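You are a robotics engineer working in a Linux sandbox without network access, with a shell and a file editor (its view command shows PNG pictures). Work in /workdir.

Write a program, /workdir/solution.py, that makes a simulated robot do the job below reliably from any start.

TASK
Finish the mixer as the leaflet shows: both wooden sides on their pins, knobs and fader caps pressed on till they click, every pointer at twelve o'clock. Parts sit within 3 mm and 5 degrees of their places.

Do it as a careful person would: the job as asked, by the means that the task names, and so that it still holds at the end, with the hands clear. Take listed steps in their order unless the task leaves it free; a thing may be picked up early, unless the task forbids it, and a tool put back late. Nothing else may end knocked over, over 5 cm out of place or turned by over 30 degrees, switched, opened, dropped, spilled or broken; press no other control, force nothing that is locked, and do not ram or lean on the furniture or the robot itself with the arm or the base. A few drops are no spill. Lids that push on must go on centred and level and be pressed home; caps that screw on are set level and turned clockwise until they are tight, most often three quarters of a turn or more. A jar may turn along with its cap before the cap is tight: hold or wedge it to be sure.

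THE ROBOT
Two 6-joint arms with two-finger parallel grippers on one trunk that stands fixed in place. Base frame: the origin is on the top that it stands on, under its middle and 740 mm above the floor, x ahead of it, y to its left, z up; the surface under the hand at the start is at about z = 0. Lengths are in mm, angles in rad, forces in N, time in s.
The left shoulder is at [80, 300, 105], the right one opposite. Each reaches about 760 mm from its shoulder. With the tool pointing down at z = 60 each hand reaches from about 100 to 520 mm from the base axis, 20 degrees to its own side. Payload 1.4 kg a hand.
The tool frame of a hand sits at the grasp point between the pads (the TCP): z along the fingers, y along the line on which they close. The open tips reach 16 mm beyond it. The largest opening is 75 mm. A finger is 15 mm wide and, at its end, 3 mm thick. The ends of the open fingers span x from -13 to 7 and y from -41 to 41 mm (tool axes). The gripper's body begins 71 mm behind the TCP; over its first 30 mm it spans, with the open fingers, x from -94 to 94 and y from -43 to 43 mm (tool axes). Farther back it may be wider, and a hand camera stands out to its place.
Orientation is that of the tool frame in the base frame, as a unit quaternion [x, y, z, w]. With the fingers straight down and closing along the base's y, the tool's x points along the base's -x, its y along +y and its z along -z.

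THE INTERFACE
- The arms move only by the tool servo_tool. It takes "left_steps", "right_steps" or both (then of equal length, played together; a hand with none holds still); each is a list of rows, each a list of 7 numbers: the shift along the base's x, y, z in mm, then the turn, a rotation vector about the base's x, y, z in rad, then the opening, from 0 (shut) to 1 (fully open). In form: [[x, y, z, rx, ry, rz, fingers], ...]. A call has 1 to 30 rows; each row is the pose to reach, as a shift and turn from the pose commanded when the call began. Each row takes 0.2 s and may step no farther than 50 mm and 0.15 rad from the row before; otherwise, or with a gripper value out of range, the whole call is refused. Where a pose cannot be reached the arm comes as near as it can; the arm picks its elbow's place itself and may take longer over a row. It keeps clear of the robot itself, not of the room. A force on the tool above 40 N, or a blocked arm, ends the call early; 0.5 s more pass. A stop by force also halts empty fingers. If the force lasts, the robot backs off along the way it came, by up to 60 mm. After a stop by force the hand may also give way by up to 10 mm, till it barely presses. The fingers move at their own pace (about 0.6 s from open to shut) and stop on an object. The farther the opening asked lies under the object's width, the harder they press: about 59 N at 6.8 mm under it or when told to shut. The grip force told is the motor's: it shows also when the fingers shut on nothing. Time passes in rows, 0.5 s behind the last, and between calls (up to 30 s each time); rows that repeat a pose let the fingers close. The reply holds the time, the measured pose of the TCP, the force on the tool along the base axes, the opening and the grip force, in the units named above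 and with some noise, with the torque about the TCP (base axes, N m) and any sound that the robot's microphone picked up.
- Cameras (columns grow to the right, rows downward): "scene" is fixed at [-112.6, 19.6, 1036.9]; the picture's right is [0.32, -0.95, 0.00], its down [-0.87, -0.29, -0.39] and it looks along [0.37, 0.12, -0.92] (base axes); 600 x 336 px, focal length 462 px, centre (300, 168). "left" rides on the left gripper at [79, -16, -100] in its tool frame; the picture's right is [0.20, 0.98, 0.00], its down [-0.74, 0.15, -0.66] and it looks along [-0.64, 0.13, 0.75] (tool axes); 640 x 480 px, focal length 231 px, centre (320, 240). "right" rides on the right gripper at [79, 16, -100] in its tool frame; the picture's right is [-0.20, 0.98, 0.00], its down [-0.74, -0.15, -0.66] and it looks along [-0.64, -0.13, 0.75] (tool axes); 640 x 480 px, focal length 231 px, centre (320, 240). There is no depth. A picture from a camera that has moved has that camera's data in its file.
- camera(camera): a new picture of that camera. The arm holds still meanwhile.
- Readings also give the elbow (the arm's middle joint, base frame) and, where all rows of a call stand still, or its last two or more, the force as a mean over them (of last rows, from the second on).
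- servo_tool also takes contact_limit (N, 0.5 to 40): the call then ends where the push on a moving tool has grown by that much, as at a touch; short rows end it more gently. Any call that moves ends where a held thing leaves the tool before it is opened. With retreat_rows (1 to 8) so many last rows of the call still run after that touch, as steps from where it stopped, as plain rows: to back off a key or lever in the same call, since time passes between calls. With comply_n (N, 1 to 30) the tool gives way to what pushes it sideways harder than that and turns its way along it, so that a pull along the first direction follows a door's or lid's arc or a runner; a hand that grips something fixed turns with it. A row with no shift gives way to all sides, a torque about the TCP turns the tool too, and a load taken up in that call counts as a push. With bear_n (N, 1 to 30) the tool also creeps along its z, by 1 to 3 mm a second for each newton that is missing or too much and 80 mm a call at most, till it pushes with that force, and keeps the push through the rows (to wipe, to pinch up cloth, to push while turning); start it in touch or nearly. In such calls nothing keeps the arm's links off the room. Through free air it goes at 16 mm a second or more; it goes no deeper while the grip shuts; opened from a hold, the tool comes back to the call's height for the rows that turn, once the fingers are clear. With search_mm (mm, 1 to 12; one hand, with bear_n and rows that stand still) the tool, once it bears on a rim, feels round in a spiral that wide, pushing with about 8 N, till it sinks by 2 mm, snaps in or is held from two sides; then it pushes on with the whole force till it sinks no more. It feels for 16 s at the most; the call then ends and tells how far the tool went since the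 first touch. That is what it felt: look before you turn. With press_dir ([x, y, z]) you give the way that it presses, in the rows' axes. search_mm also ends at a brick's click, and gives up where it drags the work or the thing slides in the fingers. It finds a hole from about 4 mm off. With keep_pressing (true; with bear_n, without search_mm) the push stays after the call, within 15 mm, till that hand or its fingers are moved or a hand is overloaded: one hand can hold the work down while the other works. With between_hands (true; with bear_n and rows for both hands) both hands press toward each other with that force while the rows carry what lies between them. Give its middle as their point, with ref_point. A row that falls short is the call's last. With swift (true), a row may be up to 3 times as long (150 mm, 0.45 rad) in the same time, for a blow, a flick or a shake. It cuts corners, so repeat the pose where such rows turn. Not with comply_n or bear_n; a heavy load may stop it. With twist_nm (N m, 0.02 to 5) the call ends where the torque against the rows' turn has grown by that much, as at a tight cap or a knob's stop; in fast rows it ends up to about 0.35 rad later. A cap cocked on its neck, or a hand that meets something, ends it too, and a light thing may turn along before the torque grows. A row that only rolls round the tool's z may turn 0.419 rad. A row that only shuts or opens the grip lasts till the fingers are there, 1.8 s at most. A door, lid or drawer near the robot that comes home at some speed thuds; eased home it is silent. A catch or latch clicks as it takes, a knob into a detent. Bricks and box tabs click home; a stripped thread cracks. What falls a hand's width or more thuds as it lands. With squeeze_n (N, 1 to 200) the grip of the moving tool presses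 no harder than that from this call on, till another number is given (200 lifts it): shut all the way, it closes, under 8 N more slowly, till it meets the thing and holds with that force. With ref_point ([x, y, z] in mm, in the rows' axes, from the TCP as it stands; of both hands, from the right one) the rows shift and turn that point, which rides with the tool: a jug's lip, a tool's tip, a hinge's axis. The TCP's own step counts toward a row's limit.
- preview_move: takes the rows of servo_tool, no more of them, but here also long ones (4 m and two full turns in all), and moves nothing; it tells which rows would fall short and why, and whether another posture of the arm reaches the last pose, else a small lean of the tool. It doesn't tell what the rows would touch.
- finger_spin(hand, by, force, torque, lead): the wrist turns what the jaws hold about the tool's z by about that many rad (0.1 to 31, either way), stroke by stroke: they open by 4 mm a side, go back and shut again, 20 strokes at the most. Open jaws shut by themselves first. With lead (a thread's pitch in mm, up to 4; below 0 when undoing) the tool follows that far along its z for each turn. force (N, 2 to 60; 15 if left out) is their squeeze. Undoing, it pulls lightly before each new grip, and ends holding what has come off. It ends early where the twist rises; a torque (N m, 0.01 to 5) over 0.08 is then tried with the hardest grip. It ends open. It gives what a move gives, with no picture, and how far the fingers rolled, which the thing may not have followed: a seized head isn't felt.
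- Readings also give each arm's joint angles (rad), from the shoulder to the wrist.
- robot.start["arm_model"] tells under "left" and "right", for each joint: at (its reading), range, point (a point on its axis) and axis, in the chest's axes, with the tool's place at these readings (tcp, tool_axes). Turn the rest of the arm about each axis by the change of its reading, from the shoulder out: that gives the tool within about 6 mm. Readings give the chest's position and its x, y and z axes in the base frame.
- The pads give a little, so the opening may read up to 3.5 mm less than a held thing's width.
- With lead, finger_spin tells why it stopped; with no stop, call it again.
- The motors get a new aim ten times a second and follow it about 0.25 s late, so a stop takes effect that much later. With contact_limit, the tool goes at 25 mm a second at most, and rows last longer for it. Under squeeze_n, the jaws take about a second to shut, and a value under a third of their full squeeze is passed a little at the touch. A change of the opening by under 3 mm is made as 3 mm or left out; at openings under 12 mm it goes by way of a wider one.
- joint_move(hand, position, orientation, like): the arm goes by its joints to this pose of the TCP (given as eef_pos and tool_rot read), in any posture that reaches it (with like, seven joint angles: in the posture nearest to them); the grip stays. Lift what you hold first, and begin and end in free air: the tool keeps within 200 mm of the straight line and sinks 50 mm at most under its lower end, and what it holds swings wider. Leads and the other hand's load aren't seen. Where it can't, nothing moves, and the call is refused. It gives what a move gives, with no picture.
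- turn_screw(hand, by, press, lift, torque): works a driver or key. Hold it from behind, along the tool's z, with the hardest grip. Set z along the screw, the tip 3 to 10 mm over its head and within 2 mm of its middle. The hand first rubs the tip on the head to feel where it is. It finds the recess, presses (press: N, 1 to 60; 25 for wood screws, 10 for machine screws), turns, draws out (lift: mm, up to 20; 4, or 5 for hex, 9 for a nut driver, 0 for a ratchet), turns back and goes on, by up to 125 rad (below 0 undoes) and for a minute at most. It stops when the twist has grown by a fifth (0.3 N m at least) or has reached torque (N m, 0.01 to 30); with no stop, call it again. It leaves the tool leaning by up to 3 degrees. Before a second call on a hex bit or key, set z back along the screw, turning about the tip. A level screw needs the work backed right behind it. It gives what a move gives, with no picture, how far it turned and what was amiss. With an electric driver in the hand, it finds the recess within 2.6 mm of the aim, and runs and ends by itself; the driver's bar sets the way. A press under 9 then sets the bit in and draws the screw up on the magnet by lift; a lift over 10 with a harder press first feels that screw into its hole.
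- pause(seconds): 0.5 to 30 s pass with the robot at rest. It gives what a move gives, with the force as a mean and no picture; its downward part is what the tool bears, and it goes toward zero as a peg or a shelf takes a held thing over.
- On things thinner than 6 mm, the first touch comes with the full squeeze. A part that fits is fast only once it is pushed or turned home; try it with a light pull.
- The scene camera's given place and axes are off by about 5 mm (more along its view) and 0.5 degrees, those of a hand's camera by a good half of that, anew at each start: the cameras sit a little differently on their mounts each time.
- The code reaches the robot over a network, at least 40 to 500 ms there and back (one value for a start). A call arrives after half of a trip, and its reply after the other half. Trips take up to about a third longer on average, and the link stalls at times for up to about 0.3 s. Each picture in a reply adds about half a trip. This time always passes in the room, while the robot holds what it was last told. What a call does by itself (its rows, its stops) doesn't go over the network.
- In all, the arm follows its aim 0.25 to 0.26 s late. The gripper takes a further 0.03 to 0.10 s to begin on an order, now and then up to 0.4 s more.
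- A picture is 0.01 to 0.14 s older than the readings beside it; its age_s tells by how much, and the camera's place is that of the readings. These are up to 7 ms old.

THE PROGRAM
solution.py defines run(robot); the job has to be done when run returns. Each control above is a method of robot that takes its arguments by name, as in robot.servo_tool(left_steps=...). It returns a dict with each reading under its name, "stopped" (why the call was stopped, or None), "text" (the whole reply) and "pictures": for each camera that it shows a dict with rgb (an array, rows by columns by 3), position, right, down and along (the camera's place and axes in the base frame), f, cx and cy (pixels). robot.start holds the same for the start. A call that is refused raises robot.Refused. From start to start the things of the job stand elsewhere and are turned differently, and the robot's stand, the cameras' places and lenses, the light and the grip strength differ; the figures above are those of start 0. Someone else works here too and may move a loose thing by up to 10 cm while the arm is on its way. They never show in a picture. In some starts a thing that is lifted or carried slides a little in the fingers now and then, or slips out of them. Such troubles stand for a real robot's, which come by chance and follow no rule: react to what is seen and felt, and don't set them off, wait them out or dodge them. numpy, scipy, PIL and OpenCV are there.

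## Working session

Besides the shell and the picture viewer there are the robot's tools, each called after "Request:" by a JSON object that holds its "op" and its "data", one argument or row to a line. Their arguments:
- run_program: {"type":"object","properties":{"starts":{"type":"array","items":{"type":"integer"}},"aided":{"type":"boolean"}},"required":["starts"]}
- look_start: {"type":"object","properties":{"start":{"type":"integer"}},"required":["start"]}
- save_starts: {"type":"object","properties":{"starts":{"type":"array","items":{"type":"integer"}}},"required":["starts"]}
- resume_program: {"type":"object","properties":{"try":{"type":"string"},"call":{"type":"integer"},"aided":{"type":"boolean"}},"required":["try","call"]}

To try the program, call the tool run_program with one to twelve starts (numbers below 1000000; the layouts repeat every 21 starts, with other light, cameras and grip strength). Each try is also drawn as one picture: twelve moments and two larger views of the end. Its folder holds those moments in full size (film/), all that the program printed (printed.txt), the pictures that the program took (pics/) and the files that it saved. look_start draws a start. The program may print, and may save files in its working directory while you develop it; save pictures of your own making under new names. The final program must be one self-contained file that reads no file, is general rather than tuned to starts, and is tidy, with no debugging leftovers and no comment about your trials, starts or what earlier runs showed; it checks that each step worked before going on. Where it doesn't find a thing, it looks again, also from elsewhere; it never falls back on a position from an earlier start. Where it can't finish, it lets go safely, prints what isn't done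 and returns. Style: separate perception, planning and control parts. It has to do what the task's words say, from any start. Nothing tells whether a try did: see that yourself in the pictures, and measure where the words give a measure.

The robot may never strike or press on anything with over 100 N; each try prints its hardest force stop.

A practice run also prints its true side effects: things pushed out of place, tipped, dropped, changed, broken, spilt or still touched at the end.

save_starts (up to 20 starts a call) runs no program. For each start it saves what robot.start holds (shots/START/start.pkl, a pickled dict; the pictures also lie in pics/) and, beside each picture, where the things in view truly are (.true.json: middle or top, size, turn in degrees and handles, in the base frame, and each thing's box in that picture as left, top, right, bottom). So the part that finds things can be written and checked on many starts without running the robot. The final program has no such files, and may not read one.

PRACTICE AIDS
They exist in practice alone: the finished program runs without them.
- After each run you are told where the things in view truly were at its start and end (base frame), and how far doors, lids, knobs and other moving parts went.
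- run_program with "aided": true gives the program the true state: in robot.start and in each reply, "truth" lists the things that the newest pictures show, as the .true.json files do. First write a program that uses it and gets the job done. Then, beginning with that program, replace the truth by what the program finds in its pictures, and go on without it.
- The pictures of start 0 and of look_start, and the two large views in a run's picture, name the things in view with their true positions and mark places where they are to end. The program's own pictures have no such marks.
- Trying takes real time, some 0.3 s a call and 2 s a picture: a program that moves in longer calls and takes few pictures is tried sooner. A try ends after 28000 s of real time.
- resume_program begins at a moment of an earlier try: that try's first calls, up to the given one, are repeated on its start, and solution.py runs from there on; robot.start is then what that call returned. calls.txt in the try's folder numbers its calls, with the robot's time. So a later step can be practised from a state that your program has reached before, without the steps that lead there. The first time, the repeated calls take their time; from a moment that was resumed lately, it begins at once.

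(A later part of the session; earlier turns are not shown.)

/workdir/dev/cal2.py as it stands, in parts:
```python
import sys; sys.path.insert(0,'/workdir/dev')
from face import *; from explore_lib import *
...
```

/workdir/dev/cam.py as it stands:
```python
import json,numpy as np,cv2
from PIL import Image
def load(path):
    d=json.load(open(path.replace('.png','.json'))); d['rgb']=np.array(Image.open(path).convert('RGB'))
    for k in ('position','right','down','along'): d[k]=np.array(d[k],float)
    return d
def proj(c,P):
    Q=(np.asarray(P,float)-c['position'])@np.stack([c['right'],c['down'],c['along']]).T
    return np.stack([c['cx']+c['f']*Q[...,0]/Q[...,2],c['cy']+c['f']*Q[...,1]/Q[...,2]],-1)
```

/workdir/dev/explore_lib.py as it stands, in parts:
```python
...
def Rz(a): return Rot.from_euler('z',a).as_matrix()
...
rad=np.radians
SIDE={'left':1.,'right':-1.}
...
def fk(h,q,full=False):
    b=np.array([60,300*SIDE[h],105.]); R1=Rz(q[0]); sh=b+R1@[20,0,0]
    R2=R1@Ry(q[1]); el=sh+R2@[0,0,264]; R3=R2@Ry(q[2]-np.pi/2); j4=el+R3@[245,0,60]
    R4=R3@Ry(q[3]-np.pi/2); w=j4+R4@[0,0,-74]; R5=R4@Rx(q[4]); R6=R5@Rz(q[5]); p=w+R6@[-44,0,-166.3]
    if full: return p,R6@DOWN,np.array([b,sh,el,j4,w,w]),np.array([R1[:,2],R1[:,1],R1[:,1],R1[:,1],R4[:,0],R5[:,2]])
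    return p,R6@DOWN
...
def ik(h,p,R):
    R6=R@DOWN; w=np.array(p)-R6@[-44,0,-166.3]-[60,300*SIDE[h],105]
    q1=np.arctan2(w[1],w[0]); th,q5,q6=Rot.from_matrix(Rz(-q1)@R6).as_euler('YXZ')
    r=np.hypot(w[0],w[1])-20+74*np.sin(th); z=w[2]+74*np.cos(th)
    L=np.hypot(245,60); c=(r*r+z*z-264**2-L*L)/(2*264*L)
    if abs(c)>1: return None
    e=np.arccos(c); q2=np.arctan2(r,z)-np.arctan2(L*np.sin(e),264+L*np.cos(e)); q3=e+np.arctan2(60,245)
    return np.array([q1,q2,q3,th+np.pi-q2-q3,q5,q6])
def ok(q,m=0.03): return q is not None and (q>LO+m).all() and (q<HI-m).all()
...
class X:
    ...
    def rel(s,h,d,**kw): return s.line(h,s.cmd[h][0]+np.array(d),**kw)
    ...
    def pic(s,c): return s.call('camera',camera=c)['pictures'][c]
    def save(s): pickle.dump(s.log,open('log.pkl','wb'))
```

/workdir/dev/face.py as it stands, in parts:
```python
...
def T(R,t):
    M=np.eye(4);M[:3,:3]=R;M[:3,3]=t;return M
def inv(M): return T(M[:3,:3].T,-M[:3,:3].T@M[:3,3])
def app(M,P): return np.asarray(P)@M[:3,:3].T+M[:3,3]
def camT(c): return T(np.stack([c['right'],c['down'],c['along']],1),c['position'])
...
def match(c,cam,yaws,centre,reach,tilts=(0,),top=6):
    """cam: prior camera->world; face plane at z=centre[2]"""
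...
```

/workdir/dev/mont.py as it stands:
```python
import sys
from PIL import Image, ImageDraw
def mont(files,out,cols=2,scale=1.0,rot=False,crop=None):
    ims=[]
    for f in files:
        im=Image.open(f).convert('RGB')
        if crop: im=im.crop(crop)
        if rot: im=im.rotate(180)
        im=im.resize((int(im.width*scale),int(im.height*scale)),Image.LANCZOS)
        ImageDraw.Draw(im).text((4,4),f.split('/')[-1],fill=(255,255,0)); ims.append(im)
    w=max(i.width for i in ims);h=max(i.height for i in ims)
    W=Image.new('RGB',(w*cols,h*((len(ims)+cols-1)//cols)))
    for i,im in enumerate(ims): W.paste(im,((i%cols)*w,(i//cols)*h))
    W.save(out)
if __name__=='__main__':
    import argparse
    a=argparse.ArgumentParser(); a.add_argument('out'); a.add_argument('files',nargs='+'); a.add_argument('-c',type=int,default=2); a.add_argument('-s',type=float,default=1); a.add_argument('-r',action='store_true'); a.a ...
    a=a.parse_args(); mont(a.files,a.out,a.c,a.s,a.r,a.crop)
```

```bash
cd /workdir; cat > dev/calib.py <<'E'
def grav(h,q):
    p,R,P,A=fk(h,q,True)
    com=[(1,(P[1]+P[2])/2,1.5),(2,(P[2]+P[3])/2,1.0),(3,(P[3]+P[4])/2,.45),(4,P[4],.4),(5,P[4]+R@[5,0,70],.8)]
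    return np.array([sum(np.cross((c-P[j])/1000,[0,0,-9.81*m])@A[j] for k,c,m in com if k>=j) for j in range(6)])
def se3(v): return T(Rot.from_rotvec(v[:3]).as_matrix(),v[3:])
def mount(h):
    s=SIDE[h]; R=Rot.from_matrix(np.array([[.203*s,-.739,-.642],[.979,.154*s,.133*s],[0,-.656,.755]])).as_matrix()
    return T(R,[78.7,-16.06,-99.9] if s>0 else [78.2,16.33,-101.36])
FACE_Z=46.
class Cal:
    def __init__(s,mix):
        sd=np.r_[[.02]*3,[5]*3,[.02,.02,.02,.03,.04,.03],[0,.0015,.002,.005,.015,0],[.0015]+[.001]*5,[.008]*3,[2.5,2.5,4]]
        m=np.zeros(30); m[18:24]=[-.003,0,0,-.0007,-.0007,-.0005]
        s.x=np.r_[m,m,mix]; s.P=np.diag(np.r_[sd,sd,15,15,.05]**2)
    def sl(s,h): return slice(0,30) if h=='left' else slice(30,60)
    def tool(s,h,q,lag=np.zeros(6),x=None):
        v=(s.x if x is None else x)[s.sl(h)]; B=T(np.eye(3),[60,300*SIDE[h],0])
        p,R=fk(h,q+v[6:12]+v[12:18]*grav(h,q)+v[18:24]*np.tanh(lag/.003))
        return B@se3(v[:6])@inv(B)@T(R,p)
    def eye(s,h,x=None): return mount(h)@se3((s.x if x is None else x)[s.sl(h)][24:30])
    def face(s,x=None):
        x=s.x if x is None else x; return T(Rz(x[62]),[x[60],x[61],FACE_Z])
    def update(s,h,q,lag,M):
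        def r(x):
            W=s.tool(h,q,lag,x); O=s.face(x)@inv(M)@inv(s.eye(h,x))
            return np.r_[W[:3,3]-O[:3,3],Rot.from_matrix(W[:3,:3]@O[:3,:3].T).as_rotvec()]
        N=np.diag([.35]*3+[.0015]*3)**2; x=s.x.copy(); idx=list(range(63))[s.sl(h)]+[60,61,62]; first=r(x)
        for it in range(2):
            r0=r(x); J=np.zeros((6,63))
            for i in idx:
                d=x.copy(); d[i]+=1e-5; J[:,i]=(r(d)-r0)/1e-5
            K=s.P@J.T@np.linalg.inv(J@s.P@J.T+N); x=s.x-K@(r0+J@(s.x-x))
        s.x=x; s.P=s.P-K@J@s.P
        return first
    def solve(s,h,W):
        G=W.copy()
        for i in range(5):
            q=ik(h,G[:3,3],G[:3,:3])
            if q is None: return None
            G=G@inv(s.tool(h,q))@W
        return q
E
cat > dev/t_cal.py <<'E'
import sys; sys.path.insert(0,'/workdir/dev')
from face import *; from explore_lib import *
exec(open('/workdir/dev/calib.py').read())
tr,D=pickle.load(open(f'/workdir/tmp/cal_005_start13.pkl','rb'))
c=Cal([281,-14,rad(-84)]); c.P[60,60]=c.P[61,61]=.1; c.P[62,62]=.004**2
for d in D:
    h=d['h']; E=d['C']@inv(mount(h)); q=ik(h,E[:3,3],Rot.from_matrix(E[:3,:3]).as_matrix())
    r=c.update(h,q,d['qc']-q,d['M']); print(h[0],(r*[1,1,1,1000,1000,1000]).round(1),end='; ')
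print(); print(repr(c.x.round(5).tolist())); print(np.sqrt(np.diag(c.P))[:30].reshape(5,6)*1000)
open('/workdir/tmp/x13.py','w').write('X13='+repr(c.x.round(5).tolist())+'\n')
E
python3 dev/t_cal.py
cat > dev/e3.py <<'E'
def run(robot):
    x=X(robot); cal=Cal([281,-14,rad(-84)]); cal.x=np.array(X13)
    def cmdpose(h,p,R):
        q=cal.solve(h,T(R,p)); 
        if not ok(q,0): print('UNREACH',h,p,q)
        return fk(h,q)
    def go(h,p,R,j=False,**kw): return (x.joint if j else x.line)(h,*cmdpose(h,p,R),**kw)
    try:
        L,Rr='left','right'
        homeR=x.cmd[Rr]
        # pins from both sides
        for h,s in ((L,1),(Rr,-1)):
            for p,yaw,pitch in (([300,s*200,110],-s*80,10),([260,s*150,110],-s*70,10),([230,s*110-14,100],-s*50,0),([330,s*100-14,100],-s*100,0),([300,s*70-14,100],-s*90,10)):
                go(h,p,tool(yaw,pitch),True); x.pic(h)
            go(h,[300,s*250,125],tool(0,5),True)
        RL=tool(-90,80); RR=tool(90,80)
        for name,(px,py),z,yaw in (('knob',(402,292),19,0),('cap',(398,211),19,37),('panel',(326,150),50,2)):
            go(L,[px,py,110],tool(yaw),True,g=.55); go(L,[px,py,z+45],tool(yaw)); x.pic(L)
            go(L,[px,py,z],tool(yaw),step=15); x.pic(L)
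            x.rel(L,[0,0,0],g=0,hold=3); x.pic(L)
            go(L,[px,py,120],tool(yaw)); x.pic(L)
            go(L,[300,200,200],tool(-20,40),True)
            d=40 if name=='panel' else 0
            go(L,[300,30+d,220],RL,True); x.pic(L)
            go(Rr,[300,-100,300],RR,True); x.pic(Rr)
            go(Rr,[300,-20,290],RR,True); x.pic(Rr)
            go(Rr,[316,25,295],RR,True); x.pic(Rr)
            go(Rr,[300,-100,300],RR,True)
            go(L,[300,100,200],tool(-20,10) if 0 else tool(0,25),True); 
            go(Rr,[300,30-d*2,270],RR,True); x.pic(Rr); x.pic('scene')
            go(Rr,[300,-150,280],RR,True)
            go(L,[300,200,200],tool(-20,40),True)
            go(L,[px,py,120],tool(yaw),True); go(L,[px,py,z+1],tool(yaw),step=15)
            x.rel(L,[0,0,0],g=.55,hold=3); go(L,[px,py,110],tool(yaw))
    finally: x.save()
E
cat dev/explore_lib.py dev/face.py dev/calib.py tmp/x13.py dev/e3.py > solution.py
```

```text
l [ -7.    0.2   7.1 -53.1  49.4 -13.6]; l [-0.1  0.6  0.6  0.2 -0.3  1. ]; l [ 0.1  0.5 -0.   0.2 -0.1 -0.4]; l [-0.6 -0.3  0.  -0.3 -0.3 -1.7]; l [-2.4 -1.9  2.9  0.1 -1.3  1.5]; l [ 0.5  0.   0.  -0.9 -0.1  0.4]; l [ 0.6  1.3 -0.2  3.1 -2.2  5.1]; l [-0.4 -0.7 -0.1 -5.9  2.  -3.9]; l [-0.7 -1.1 -0.1 -4.3  2.2 -1.5]; l [-0.   0.1  0.1  1.1 -0.8 -1.3]; l [ 0.4 -0.8  0.2 -1.2  0.3  0.7]; l [-0.3 -0.7  0.  -1.6  1.  -0.1]; l [-0.1  0.  -0.1 -2.1  1.2 -0.3]; l [ 0.3 -0.4  0.4 -2.9 -1.6  0. ]; l [ 0.1 -0.1  0.3 -0.5 -0.4  0.1]; l [-0.  -0.1  0.5 -0.8 -0.2  0.1]; l [ 0.1 -0.4  0.1 -0.3 -1.9  0. ]; l [ 0.1 -0.1 -0.2 -1.2  0.8 -0.2]; l [ 0.3  0.   0.  -0.3 -1.6  0.7]; l [-0.4  0.  -0.1  0.6 -0.6 -0.3]; l [ 0.6  0.7  0.1 -0.4  0.1  4.3]; l [-0.4  0.1 -0.   1.   0.  -0.4]; l [-0.3 -0.5  0.1  0.8  1.7 -2.2]; l [-0.   0.2  0.2 -0.1 -0.6  0.2]; l [ 0.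  -0.2  0.2 -0.5  0.3  0.4]; l [ 0.6  0.6  0.  -0.6 -0.   1.5]; r [ 0.9 -0.7  2.2 -7.1 11.3 24.7]; r [ 0.6  2.2  0.8  0.8 -2.8  1.1]; r [-1.6  1.5  0.1  2.2 -2.6 -0. ]; r [ 0.5  1.1  0.1  2.  -1.8  0.8]; r [ 0.4 -0.4  0.2  0.6 -1.  -0.4]; r [-0.5 -0.1 -0.3 -0.8 -1.4  0.3]; r [ 0.1 -0.2 -0.  -1.9 -0.8 -1.7]; r [ 0.4  0.1  0.1  1.8 -0.8 -0. ]; r [ 1.5  0.2  0.3 -0.4 -2.6 -1.8]; r [-0.  -0.1  0.1  0.6  0.1  0.4]; r [ 0.   0.   0.  -1.2  1.   0.1]; r [ 0.3 -0.2  0.1  1.4 -0.5 -0.1]; r [-0.   0.2 -0.5 -1.1 -1.2  0.7]; r [ 0.1  0.4 -0.2  0.6  1.  -0.7]; r [-0.2 -0.1  0.  -0.   0.   0.6]; r [ 0.2 -0.4 -0.3  0.2  1.4  1.9]; r [-0.  -0.4 -0.1  0.   1.9 -0.7]; r [-1.4  0.6 -0.2 -0.2  0.8  3.2]; r [ 0.5 -0.6  0.1 -0.7  0.  -2.4]; r [-0.1 -0.1 -0.1  0.5  0.5  0.9]; r [-0.4 -0.   0.5 -2.   0.   0.4]; r [-0.3  0.1  0.   0.7 -0.5  0.4]; r [ 0.6 -0.9  0.4  0.4 -0.6 -4.7]; 
[-0.00522, -0.02623, -0.00433, 6.37287, -4.47466, -4.69913, -0.00711, 0.00842, 0.00941, 0.0066, 0.05567, 0.02232, 0.0, 0.00072, 0.0001, 0.00805, 0.01928, 0.0, -0.00354, -0.00067, -8e-05, -0.00044, -0.00083, -0.00067, -0.00018, 0.00037, -0.00111, -0.55517, 0.23501, 4.85601, -0.00022, -0.01179, 0.00027, 2.8901, -2.21591, -5.63661, 0.00207, -0.00472, 0.00753, -0.00857, 0.0063, -0.02705, 0.0, 0.00052, -0.00017, 0.00496, 0.0193, 0.0, -0.00303, -0.00019, -0.00033, -0.00093, -0.00094, -0.00053, -0.0027, -0.00129, 0.00088, 0.60957, 1.49215, -2.23289, 280.96295, -13.97324, -1.46647]
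[[   1.799    1.593   13.747 1220.492  928.453 1206.01 ]
 [  13.694    2.919    7.145    4.176    0.987    7.251]
 [   0.       0.148    1.035    1.415    3.476    0.   ]
 [   0.251    0.263    0.275    0.312    0.327    0.308]
 [   0.481    4.743    5.453  873.144  301.406  255.766]]
```

Request:
{"op": "run_program", "data": {
  "starts": [13],
  "aided": true
}}

```text
start 13: the program ran to its end; ended at 132 s after 109 calls; force stops 0; side effects: none; picture: runs/006_start13/film.png
truly, at the start (base frame, mm): mixer middle [281.0, -14.0, 31.0], turned -84.0 degrees; walnut side panel middle [326.0, 150.0, 27.0], turned -88.0 degrees; walnut side panel middle [296.0, -181.0, 27.0], turned -88.0 degrees; red mixer knob middle [198.0, 171.0, 9.0], turned -165.0 degrees; red mixer knob middle [296.0, -292.0, 9.0], turned -104.0 degrees; red mixer knob middle [402.0, 292.0, 9.0], turned -167.0 degrees; red mixer knob middle [88.0, -105.0, 9.0], turned 160.0 degrees; blue mixer knob middle [195.0, 225.0, 9.0], turned 72.0 degrees; blue mixer knob middle [377.0, -222.0, 9.0], turned -49.0 degrees; blue mixer knob middle [245.0, -312.0, 9.0], turned 23.0 degrees; blue mixer knob middle [461.0, 218.0, 9.0], turned -176.0 degrees; yellow mixer knob middle [298.0, -243.0, 9.0], turned -48.0 degrees; white fader cap middle [237.0, 240.0, 7.0], turned 162.0 degrees; white fader cap middle [386.0, -353.0, 7.0], turned 158.0 degrees; white fader cap middle [398.0, 211.0, 7.0], turned 37.0 degrees; white fader cap middle [341.0, -294.0, 7.0], turned -23.0 degrees
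truly, at the end (base frame, mm): mixer middle [281.0, -14.0, 31.0], turned -84.0 degrees; walnut side panel middle [325.0, 153.0, 27.0], turned -88.0 degrees; walnut side panel middle [296.0, -181.0, 27.0], turned -88.0 degrees; red mixer knob middle [198.0, 171.0, 9.0], turned -165.0 degrees; red mixer knob middle [296.0, -292.0, 9.0], turned -104.0 degrees; red mixer knob middle [403.0, 293.0, 9.0], turned -166.0 degrees; red mixer knob middle [88.0, -105.0, 9.0], turned 160.0 degrees; blue mixer knob middle [195.0, 225.0, 9.0], turned 72.0 degrees; blue mixer knob middle [245.0, -312.0, 9.0], turned 23.0 degrees; yellow mixer knob middle [298.0, -243.0, 9.0], turned -48.0 degrees; white fader cap middle [237.0, 240.0, 7.0], turned 162.0 degrees; white fader cap middle [386.0, -353.0, 7.0], turned 158.0 degrees; white fader cap middle [341.0, -294.0, 7.0], turned -23.0 degrees; green fader cap middle [327.0, 213.0, 7.0], turned -108.0 degrees; mixer leaflet middle [557.0, -52.0, 133.0], turned -84.0 degrees; band t-shirt middle [317.0, 463.0, 30.0], its own corners (two of the hem, then the upper outer ends) [[211.0, 504.0, 3.0], [310.0, 396.0, 1.0], [320.0, 422.0, 1.0], [282.0, 544.0, 1.0]], the middle of its top edge [396.0, 450.0, 4.0], 19% lying open
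-0.3] op 41.7  97.2 
l at [395.1 210.  106.6] lag [-2.203  0.341 -7.7  ] dq [-4. 10. 17. -9.  7. -6.] F [-1.5, 0.8, 0.1] op 41.7  98.6 
l at [325.  150.2 111.1] lag [ 1.145  2.481 -3.127] dq [ 7. 11. -1.  3.  5.  4.] F [3.7, -1.2, 1.3] op 41.7  100.4 
l at [325.  150.2  97.8] lag [ 1.219  2.553 -1.422] dq [ 7.  9. -4.  4.  5.  4.] F [0.4, 0.1, -0.2] op 41.7  101.4 
l at [325.7 149.   59.3] lag [2.154 1.564 5.133] dq [  5. -13.  -7.   8.   5.   5.] F [0.2, 0.8, 1.9] op 41.7  103.1 
l at [325.5 148.9  58.5] lag [1.954 1.464 4.333] dq [  6. -13.  -4.   3.   3.   5.] F [-2.1, 0.7, 1.0] op 15.3  104.8 
l at [325.2 149.4 118.3] lag [ 1.297  1.632 -5.926] dq [ 5. 17.  2. -3.  3.  2.] F [-0.7, -0.3, -2.2] op 15.3  106.1 
l at [297.4 196.  204. ] lag [-2.715 -1.138 -1.753] dq [ -4.  13. -10.  23.  -6.   6.] F [0.2, -0.7, 0.3] op 15.3  108.2 
l at [295.3  73.8 229.8] lag [-0.54   0.236 -0.467] dq [-5. -6. -7. 26. 19.  4.] F [0.8, -0.6, 0.1] op 15.3  111.1 
r at [304.6 -91.9 300.6] lag [ 1.942  6.408 -3.377] dq [ 27.  14.  -4. -18. -22.  -9.] F [2.1, -1.7, 1.4] op 75.0  112.4 
r at [301.4 -12.5 294.3] lag [-2.088  5.685  0.219] dq [ 24.  11. -22.  27. -19.  23.] F [0.1, -1.1, 2.2] op 75.0  113.7 
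r at [316.6  29.8 290.6] lag [-3.082  2.997 -8.533] dq [13. 11. -3. 34. -4. 26.] F [-1.9, -2.4, -1.6] op 75.0  115.0 
r at [304.9 -91.2 291.3] lag [  2.242   7.108 -12.677] dq [ 34.  21.  10.  -8. -41.   2.] F [-0.5, 1.5, -1.1] op 75.0  116.7 
l at [296.2  99.1 200.6] lag [-1.281  0.863 -3.074] dq [  3.  -4.  15.  -4. -10.  -4.] F [-2.6, 4.5, -5.7] op 15.3  120.7 
r at [305.2 -42.9 269. ] lag [ 2.104  5.318 -4.983] dq [ 18.  26. -17.  21. -13.  26.] F [1.3, -0.2, 0.6] op 75.0  121.9 
UNREACH right [300, -150, 280] [-0.019 -0.058  1.624  1.686  1.399  1.693]
r at [ 299.2 -141.   275.4] lag [-2.532  7.12  -9.213] dq [  40.  -45.   57. -161.  -31. -157.] F [-2.7, 2.3, -1.8] op 75.0  123.5 
l at [296.2 197.3 202.6] lag [-3.915  0.162 -3.153] dq [-12.   6.  -1.  19.  12.   8.] F [0.0, -2.7, 0.9] op 15.3  125.1 
l at [323.7 152.4 121.5] lag [-0.203  4.632 -2.726] dq [  5. -10.  23. -14.  12.  -7.] F [-2.0, 1.8, -2.2] op 15.3  127.0 
l at [324.8 149.3  58.4] lag [1.248 1.86  3.231] dq [ -1. -10.  -2.   2.  12.  -2.] F [0.6, -0.1, 2.2] op 15.3  128.8 
l at [324.5 148.5  58.3] lag [0.948 1.06  3.131] dq [  1. -10.  -2.   2.   5.  -2.] F [0.3, 0.4, 0.4] op 41.3  130.4 
l at [323.  150.  107.9] lag [-0.855  2.281 -6.327] dq [ 2. 12. 11. -4.  5. -3.] F [0.5, -0.4, -1.7] op 41.3  131.6
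```

```bash
cd /workdir; P=runs/006_start13/pics; ls $P/*.png | tail -n +4 | xargs -n1 basename | tr '\n' ' '; python3 dev/mont.py tmp/a.png $(ls $P/*_right.png | tail -n 12) -c 4 -s 0.75 -r
```

```text
002_left.png 004_left.png 007_left.png 009_left.png 011_left.png 015_right.png 017_right.png 020_right.png 022_right.png 024_right.png 029_left.png 031_left.png 034_left.png 036_left.png 040_left.png 042_right.png 045_right.png 047_right.png 052_right.png 053_scene.png 064_left.png 066_left.png 069_left.png 071_left.png 075_left.png 077_right.png 079_right.png 081_right.png 087_right.png 088_scene.png 099_left.png 101_left.png 104_left.png 106_left.png 110_left.png 112_right.png 114_right.png 116_right.png 121_right.png 122_scene.png 
```

View /workdir/tmp/a.png

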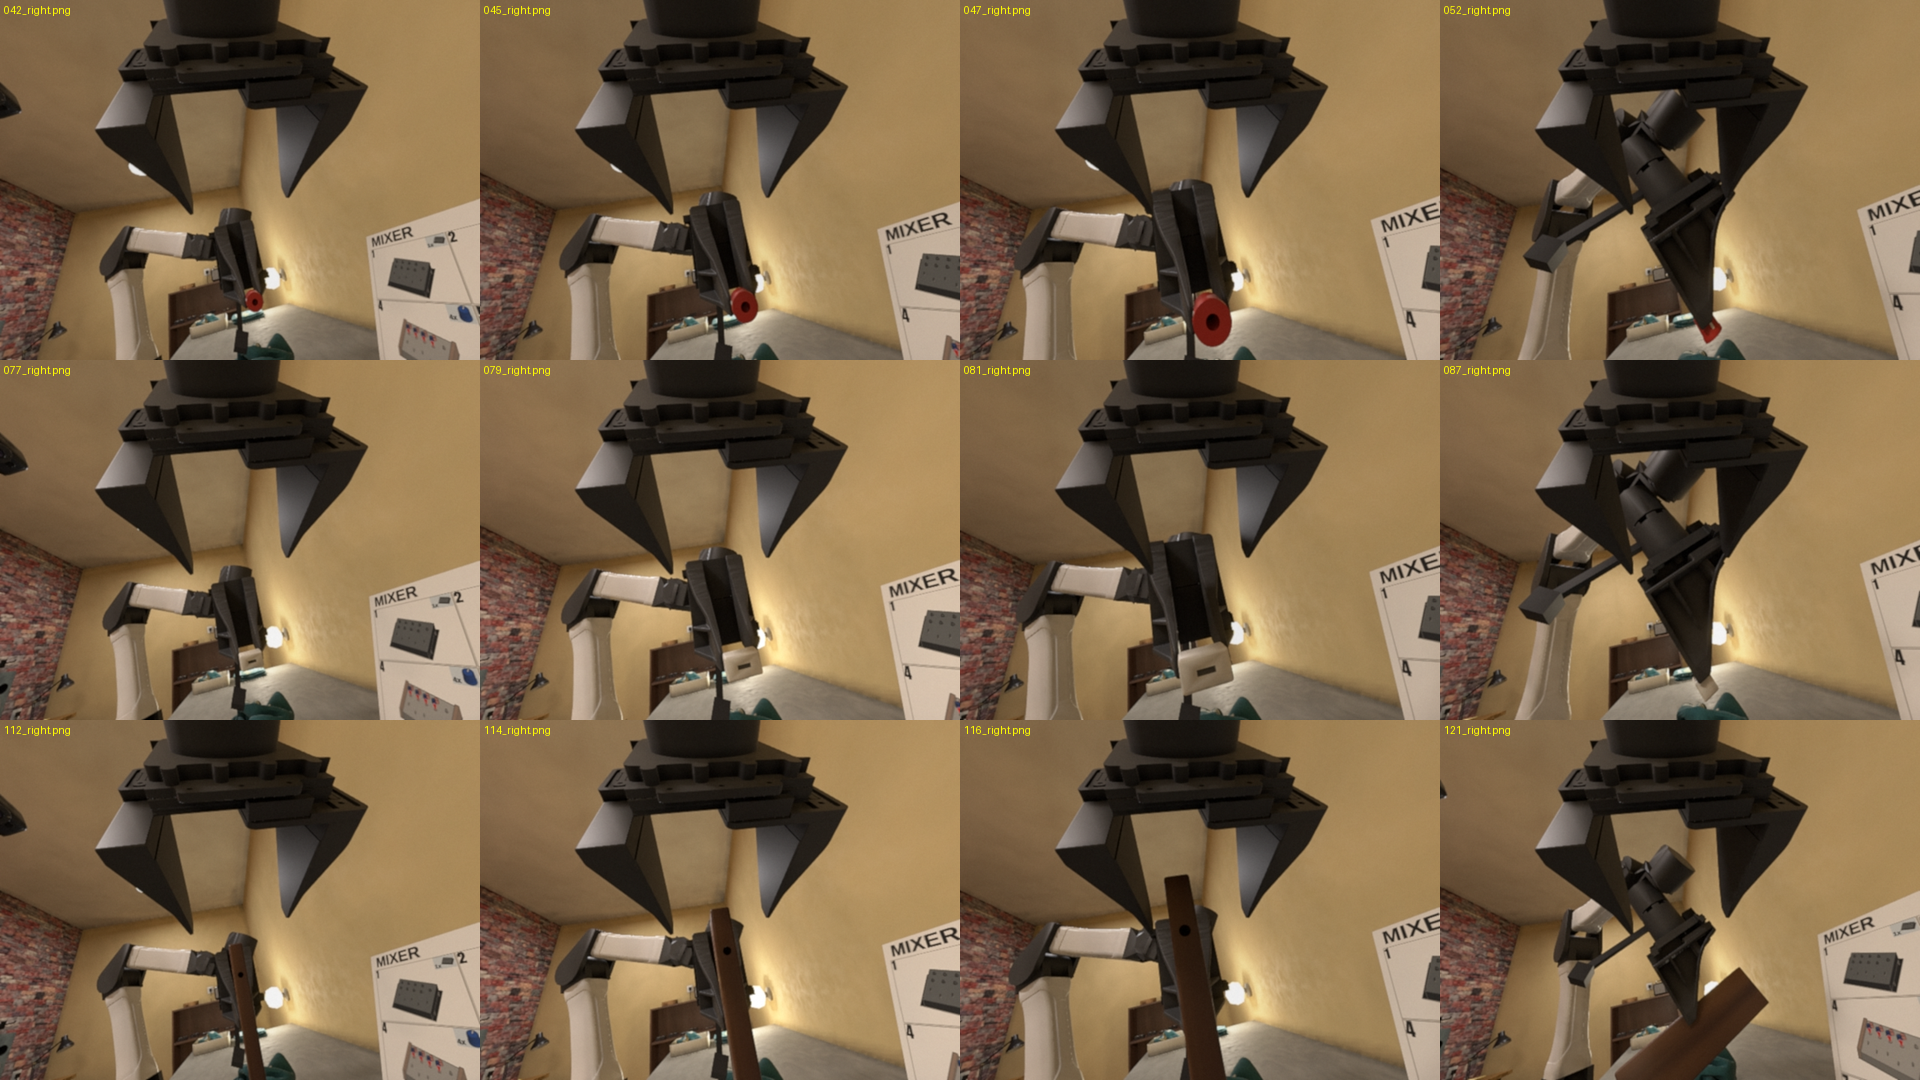

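```bash
cd /workdir; python3 - <<'E'
from PIL import Image
import numpy as np
P='/workdir/runs/006_start13/pics/'
def c(f,cx,cy,r,s,g=1.5): 
    im=Image.open(P+f).rotate(180).crop((cx-r,cy-r,cx+r,cy+r)); im=im.resize((im.width*s,im.height*s),Image.BICUBIC)
    return Image.fromarray((255*np.clip(np.array(im)/255*g,0,1)**.8).astype(np.uint8))
W=Image.new('RGB',(1800,1350))
for i,a in enumerate([('047_right.png',335,420,56,4),('081_right.png',325,410,56,4),('116_right.png',300,270,56,4),('052_right.png',345,410,56,4),
 ('031_left.png',315,255,56,4),('034_left.png',315,255,56,4),('036_left.png',315,255,56,4),('087_right.png',345,410,56,4),
 ('066_left.png',315,255,56,4),('069_left.png',315,255,56,4),('071_left.png',315,255,56,4),('075_left.png',315,255,56,4)]): W.paste(c(*a),((i%4)*450,(i//4)*450))
W.save('/workdir/tmp/a.png')
E
P=runs/006_start13/pics; python3 dev/mont.py tmp/b.png $P/004_left.png $P/009_left.png $P/017_right.png $P/022_right.png $P/101_left.png $P/106_left.png -c 3 -r; grep -n "op " runs/006_start13/printed.txt | sed -n 15,19p
```

```text
15:l at [402.  291.4  26.8] lag [-0.139 -0.455  5.314] dq [ -3. -22.   9.  -3.   5.   6.] F [0.3, 0.0, 2.2] op 41.0  29.5 
16:l at [401.7 291.1  25.4] lag [-0.439 -0.755  3.914] dq [ -3. -18.   9.  -3.   2.   6.] F [-1.7, -0.8, 1.6] op 15.5  31.2 
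17:l at [401.9 290.4 113.4] lag [-0.421 -0.949 -9.17 ] dq [ -1.  18.  16. -13.   2.   4.] F [0.7, 0.7, -1.5] op 15.5  32.7 
18:l at [300.6 194.6 205.6] lag [ 0.485 -2.538 -0.153] dq [ -5.  14. -12.   9.  -2.   2.] F [1.4, 0.7, 2.0] op 15.5  34.8 
19:l at [297.   36.2 234.3] lag [1.335 2.101 4.585] dq [  5. -12. -13.  21.  11.   4.] F [2.3, 0.8, 1.6] op 15.5  37.8 
```

View /workdir/tmp/a.png

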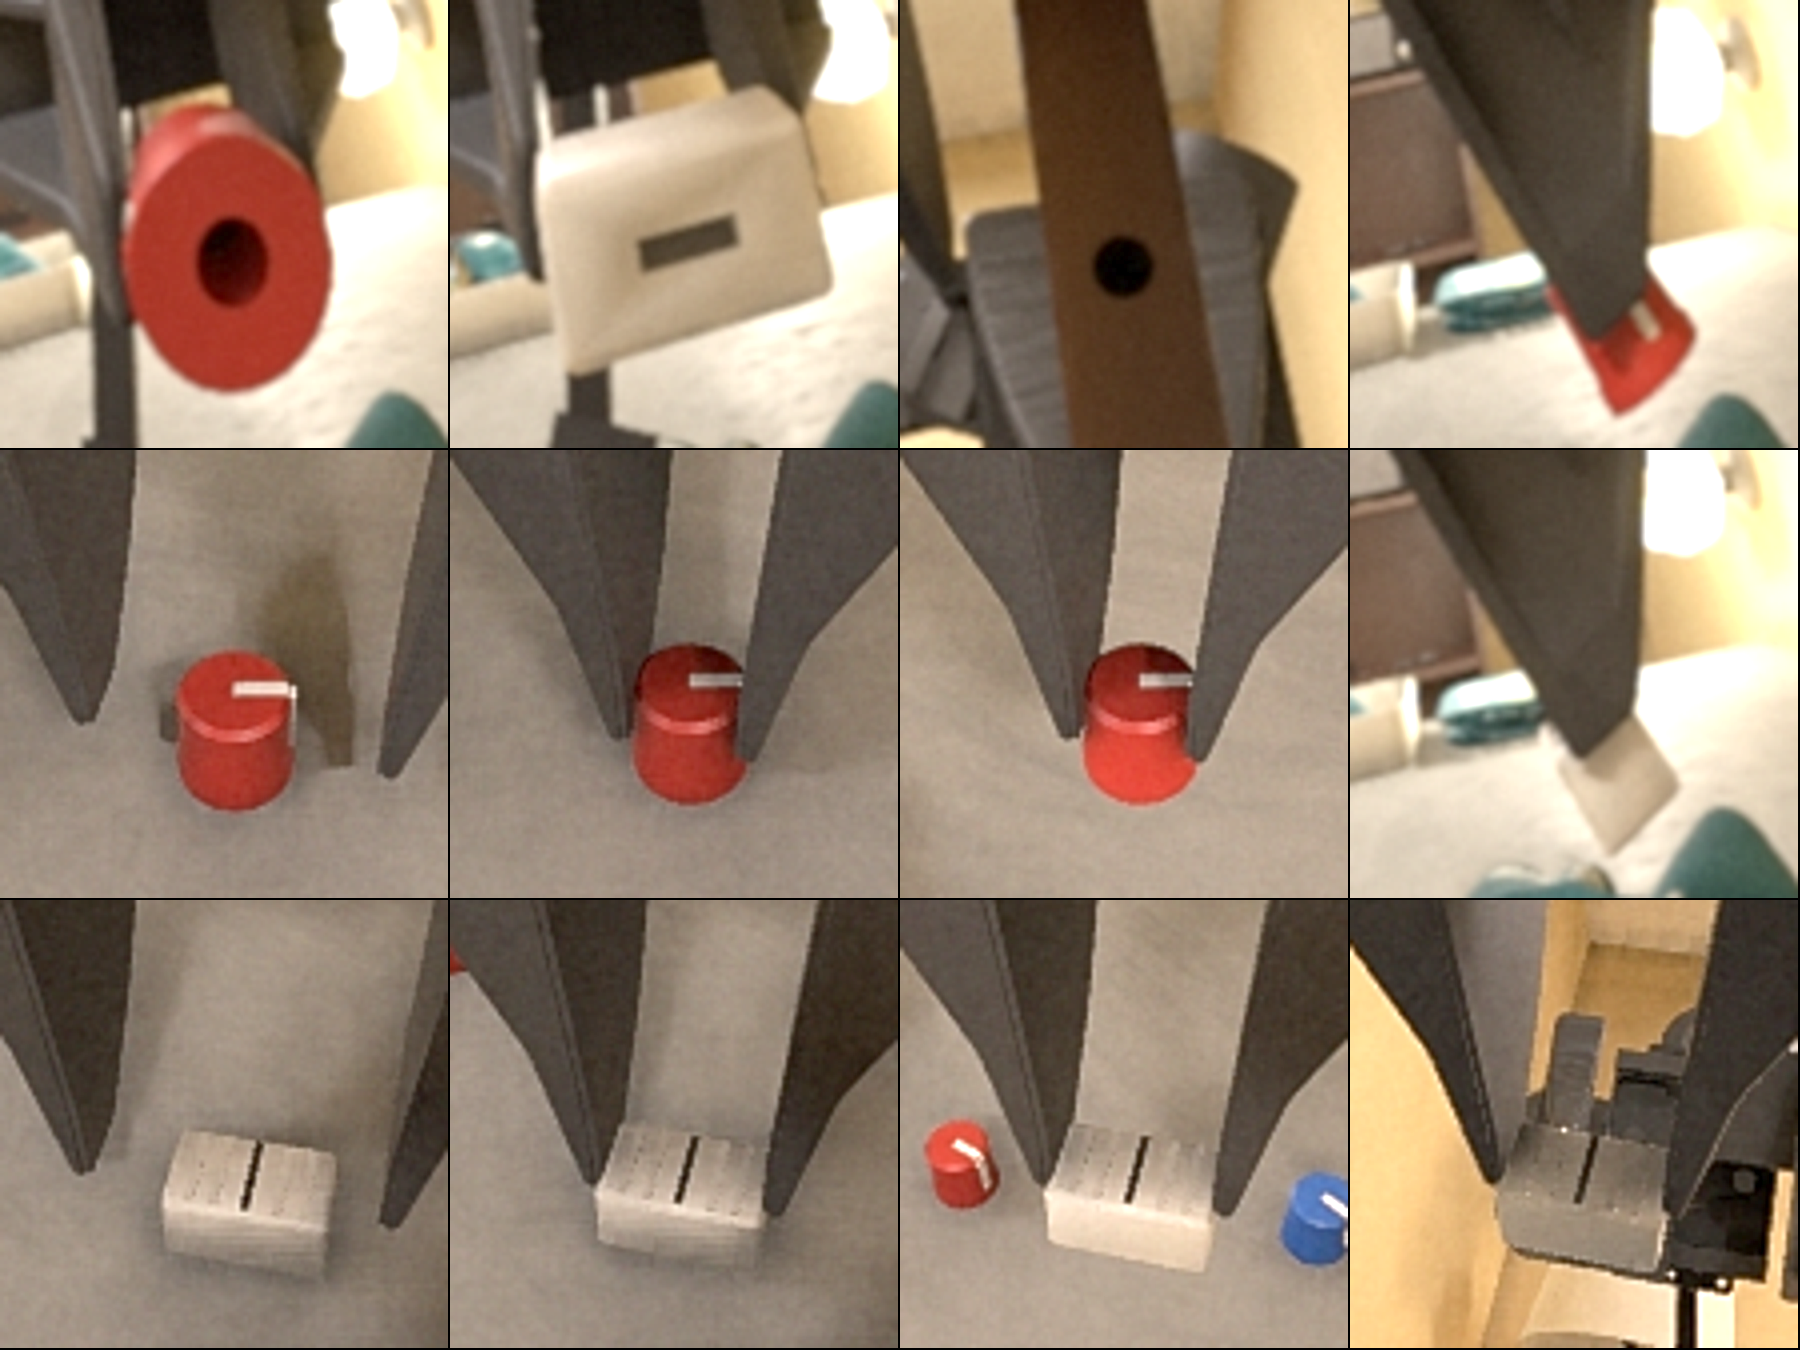

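View /workdir/tmp/b.png

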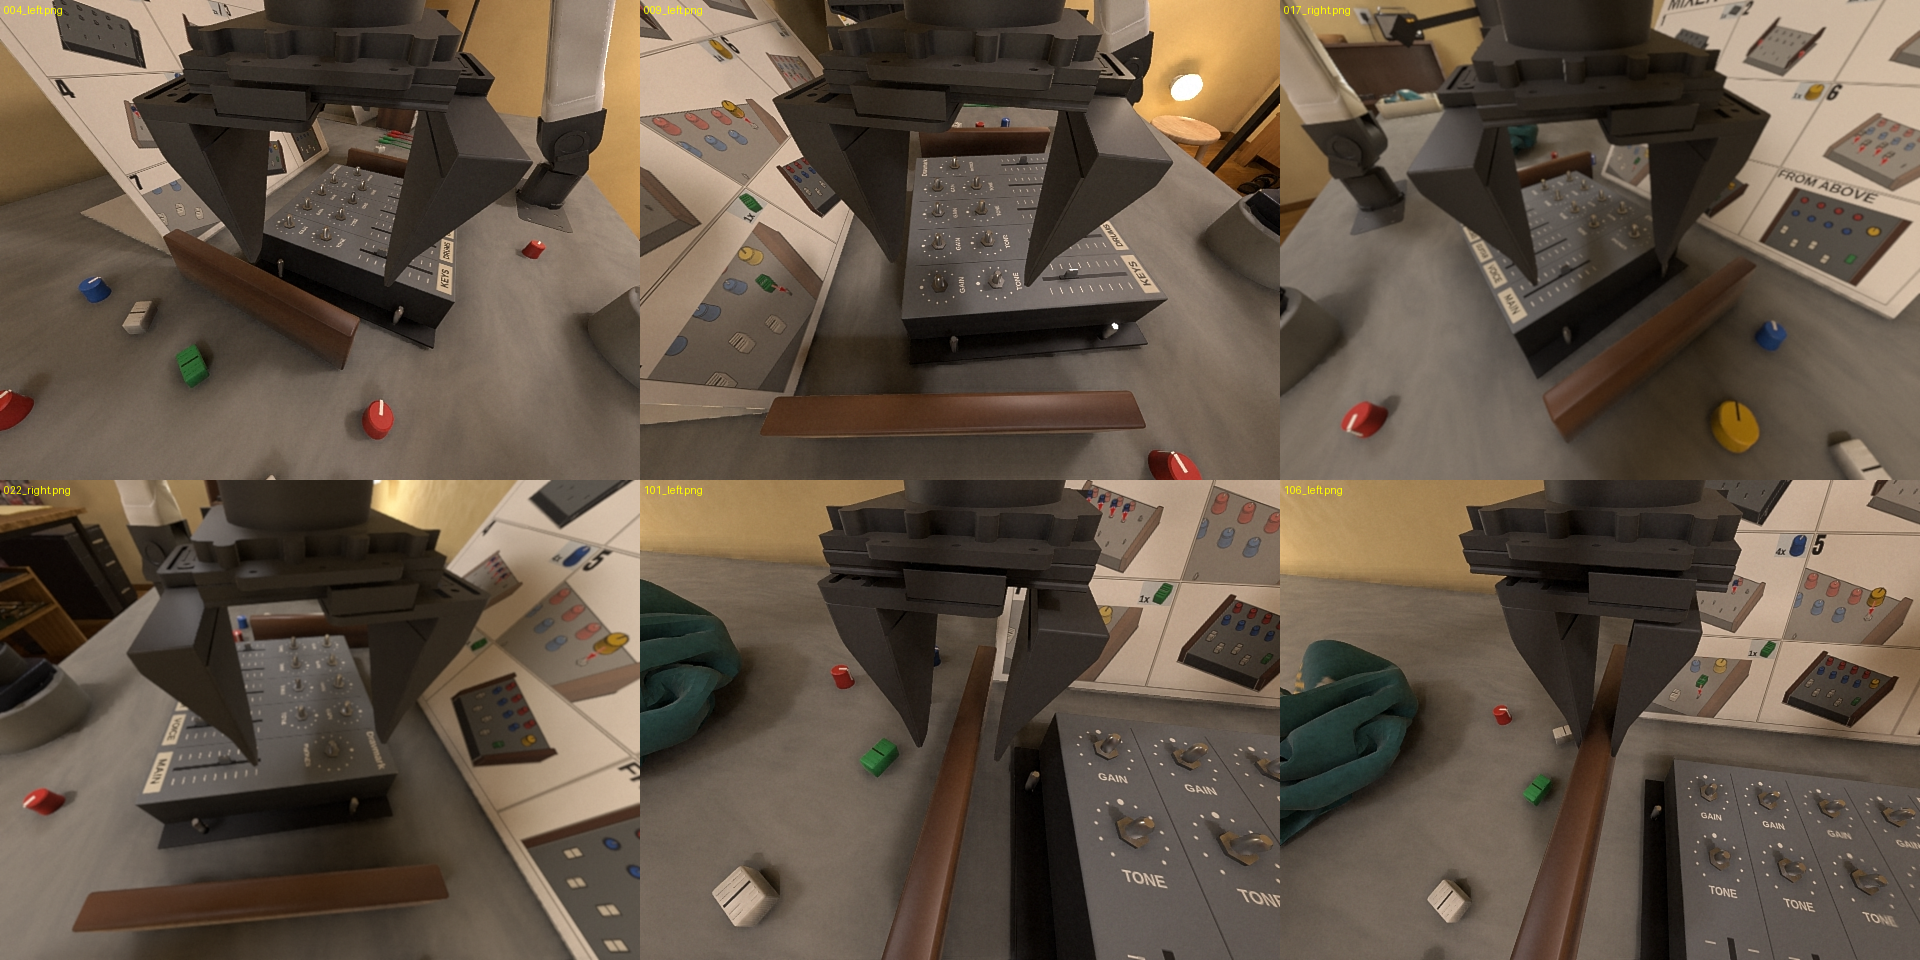

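```bash
cd /workdir; cat > dev/poses6.py <<'E'
import sys; sys.path.insert(0,'/workdir/dev')
from face import *; from explore_lib import *
import cam,glob
out={}
for f in ['002_left','004_left','007_left','009_left','011_left','015_right','017_right','020_right','022_right','024_right','099_left','101_left','104_left','106_left']:
    c=cam.load(f'/workdir/runs/006_start13/pics/{f}.png')
    M,sc,okk=match(c,camT(c),np.radians(-84+np.arange(-6,7,2)),np.array([281,-14,46.]),40,tilts=(-4,-2,0,2,4),top=30)
    print(f,round(sc),okk.sum(),inv(M)[:3,3].round(1),(camT(c)@M)[:3,3].round(1)); out[f]=(M,c)
pickle.dump(out,open('/workdir/tmp/p6.pkl','wb'))
E
python3 dev/poses6.py
cat > dev/ov.py <<'E'
import sys; sys.path.insert(0,'/workdir/dev')
from face import *; import pickle
from PIL import Image
def px(M,c,P):
    Q=app(M,P); return Q[...,:2]/Q[...,2:]*c['f']+[c['cx'],c['cy']]
def circ(x,y,z,r): a=np.linspace(0,2*np.pi,25); return np.c_[x+r*np.cos(a),y+r*np.sin(a),z+0*a]
def rectl(x0,x1,y0,y1,z): return np.array([[x0,y0,z],[x1,y0,z],[x1,y1,z],[x0,y1,z],[x0,y0,z]],float)
def crop(M,c,P,lines,r=22,s=8,g=2.):
    u,v=np.round(px(M,c,np.array(P,float))).astype(int)
    im=np.array(Image.fromarray(c['rgb']).crop((u-r,v-r,u+r,v+r)).resize((2*r*s,2*r*s),Image.BICUBIC))
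    im=(255*np.clip(im/255*g,0,1)**.7).astype(np.uint8)
    for L in lines:
        L=np.array(L,float)
        if (app(M,L)[:,2]<5).any(): continue
        cv2.polylines(im,[np.round(((px(M,c,L)-[u-r,v-r])*s-.5)*16).astype(np.int32)],False,(0,255,0),1,cv2.LINE_AA,4)
    return im[::-1,::-1]
def grid(ims,cols,out='/workdir/tmp/a.png'):
    ims=list(ims); ims+=[0*ims[0]]*(-len(ims)%cols)
    Image.fromarray(np.vstack([np.hstack(ims[i:i+cols]) for i in range(0,len(ims),cols)])).save(out)
E
cat > tmp/o1.py <<'E'
exec(open('/workdir/dev/ov.py').read())
D=pickle.load(open('/workdir/tmp/p6.pkl','rb'))
zl=-42;zt=-26;X=113.5;y0=0
L=[rectl(-104,104,-95+y0,95+y0,0),rectl(-122.5,122.5,-95+y0,95+y0,zl)]
for sx in(-1,1):
    for sy in (-1,1): L+=[circ(sx*X,sy*60+y0,zl,3),circ(sx*X,sy*60+y0,zt,1.8)]
ims=[]
for f,s in (('004_left',-1),('009_left',-1),('017_right',1),('022_right',1)):
    M,c=D[f]
    ims+=[crop(M,c,P,L) for P in ([s*X,-60,-35],[s*X,60,-35],[s*122,-95,zl],[s*122,95,zl],[s*104,-95,0])]
grid(ims,5)
E
python3 tmp/o1.py
```

```text
002_left 55 72 [-301.5   19.6  146. ] [273.1 -18.1  65.2]
004_left 80 98 [-249.8  -38.4  145.3] [270.9 -18.3  61.6]
007_left 100 118 [-169.3  -94.9  149.6] [268.9 -18.1  57.2]
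009_left 126 141 [-170.6   60.8  151. ] [275.1 -15.2  58.6]
011_left 126 144 [-161.3   22.6  133.1] [272.9 -16.9  58.1]
015_right 22 29 [275.8 -42.  152.5] [274.6 -13.3  46.4]
017_right 41 55 [213.  -90.4 151.6] [277.1 -12.7  46.2]
020_right 60 75 [ 148.3 -130.3  157.4] [276.9 -13.   46.1]
022_right 71 91 [183.7  23.4 156.8] [279.2 -16.   47.2]
024_right 85 107 [166.5 -12.  142.1] [279.  -12.7  47.6]
099_left 65 68 [-148.5  -11.6  144.4] [271.4 -19.2  64.9]
101_left 43 47 [-149.2  -12.8  105. ] [272.1 -17.2  64.4]
104_left 43 47 [-149.1  -12.8  104.1] [272.  -17.   64.4]
106_left 73 76 [-147.6  -10.1  165. ] [270.8 -19.9  65.3]
```

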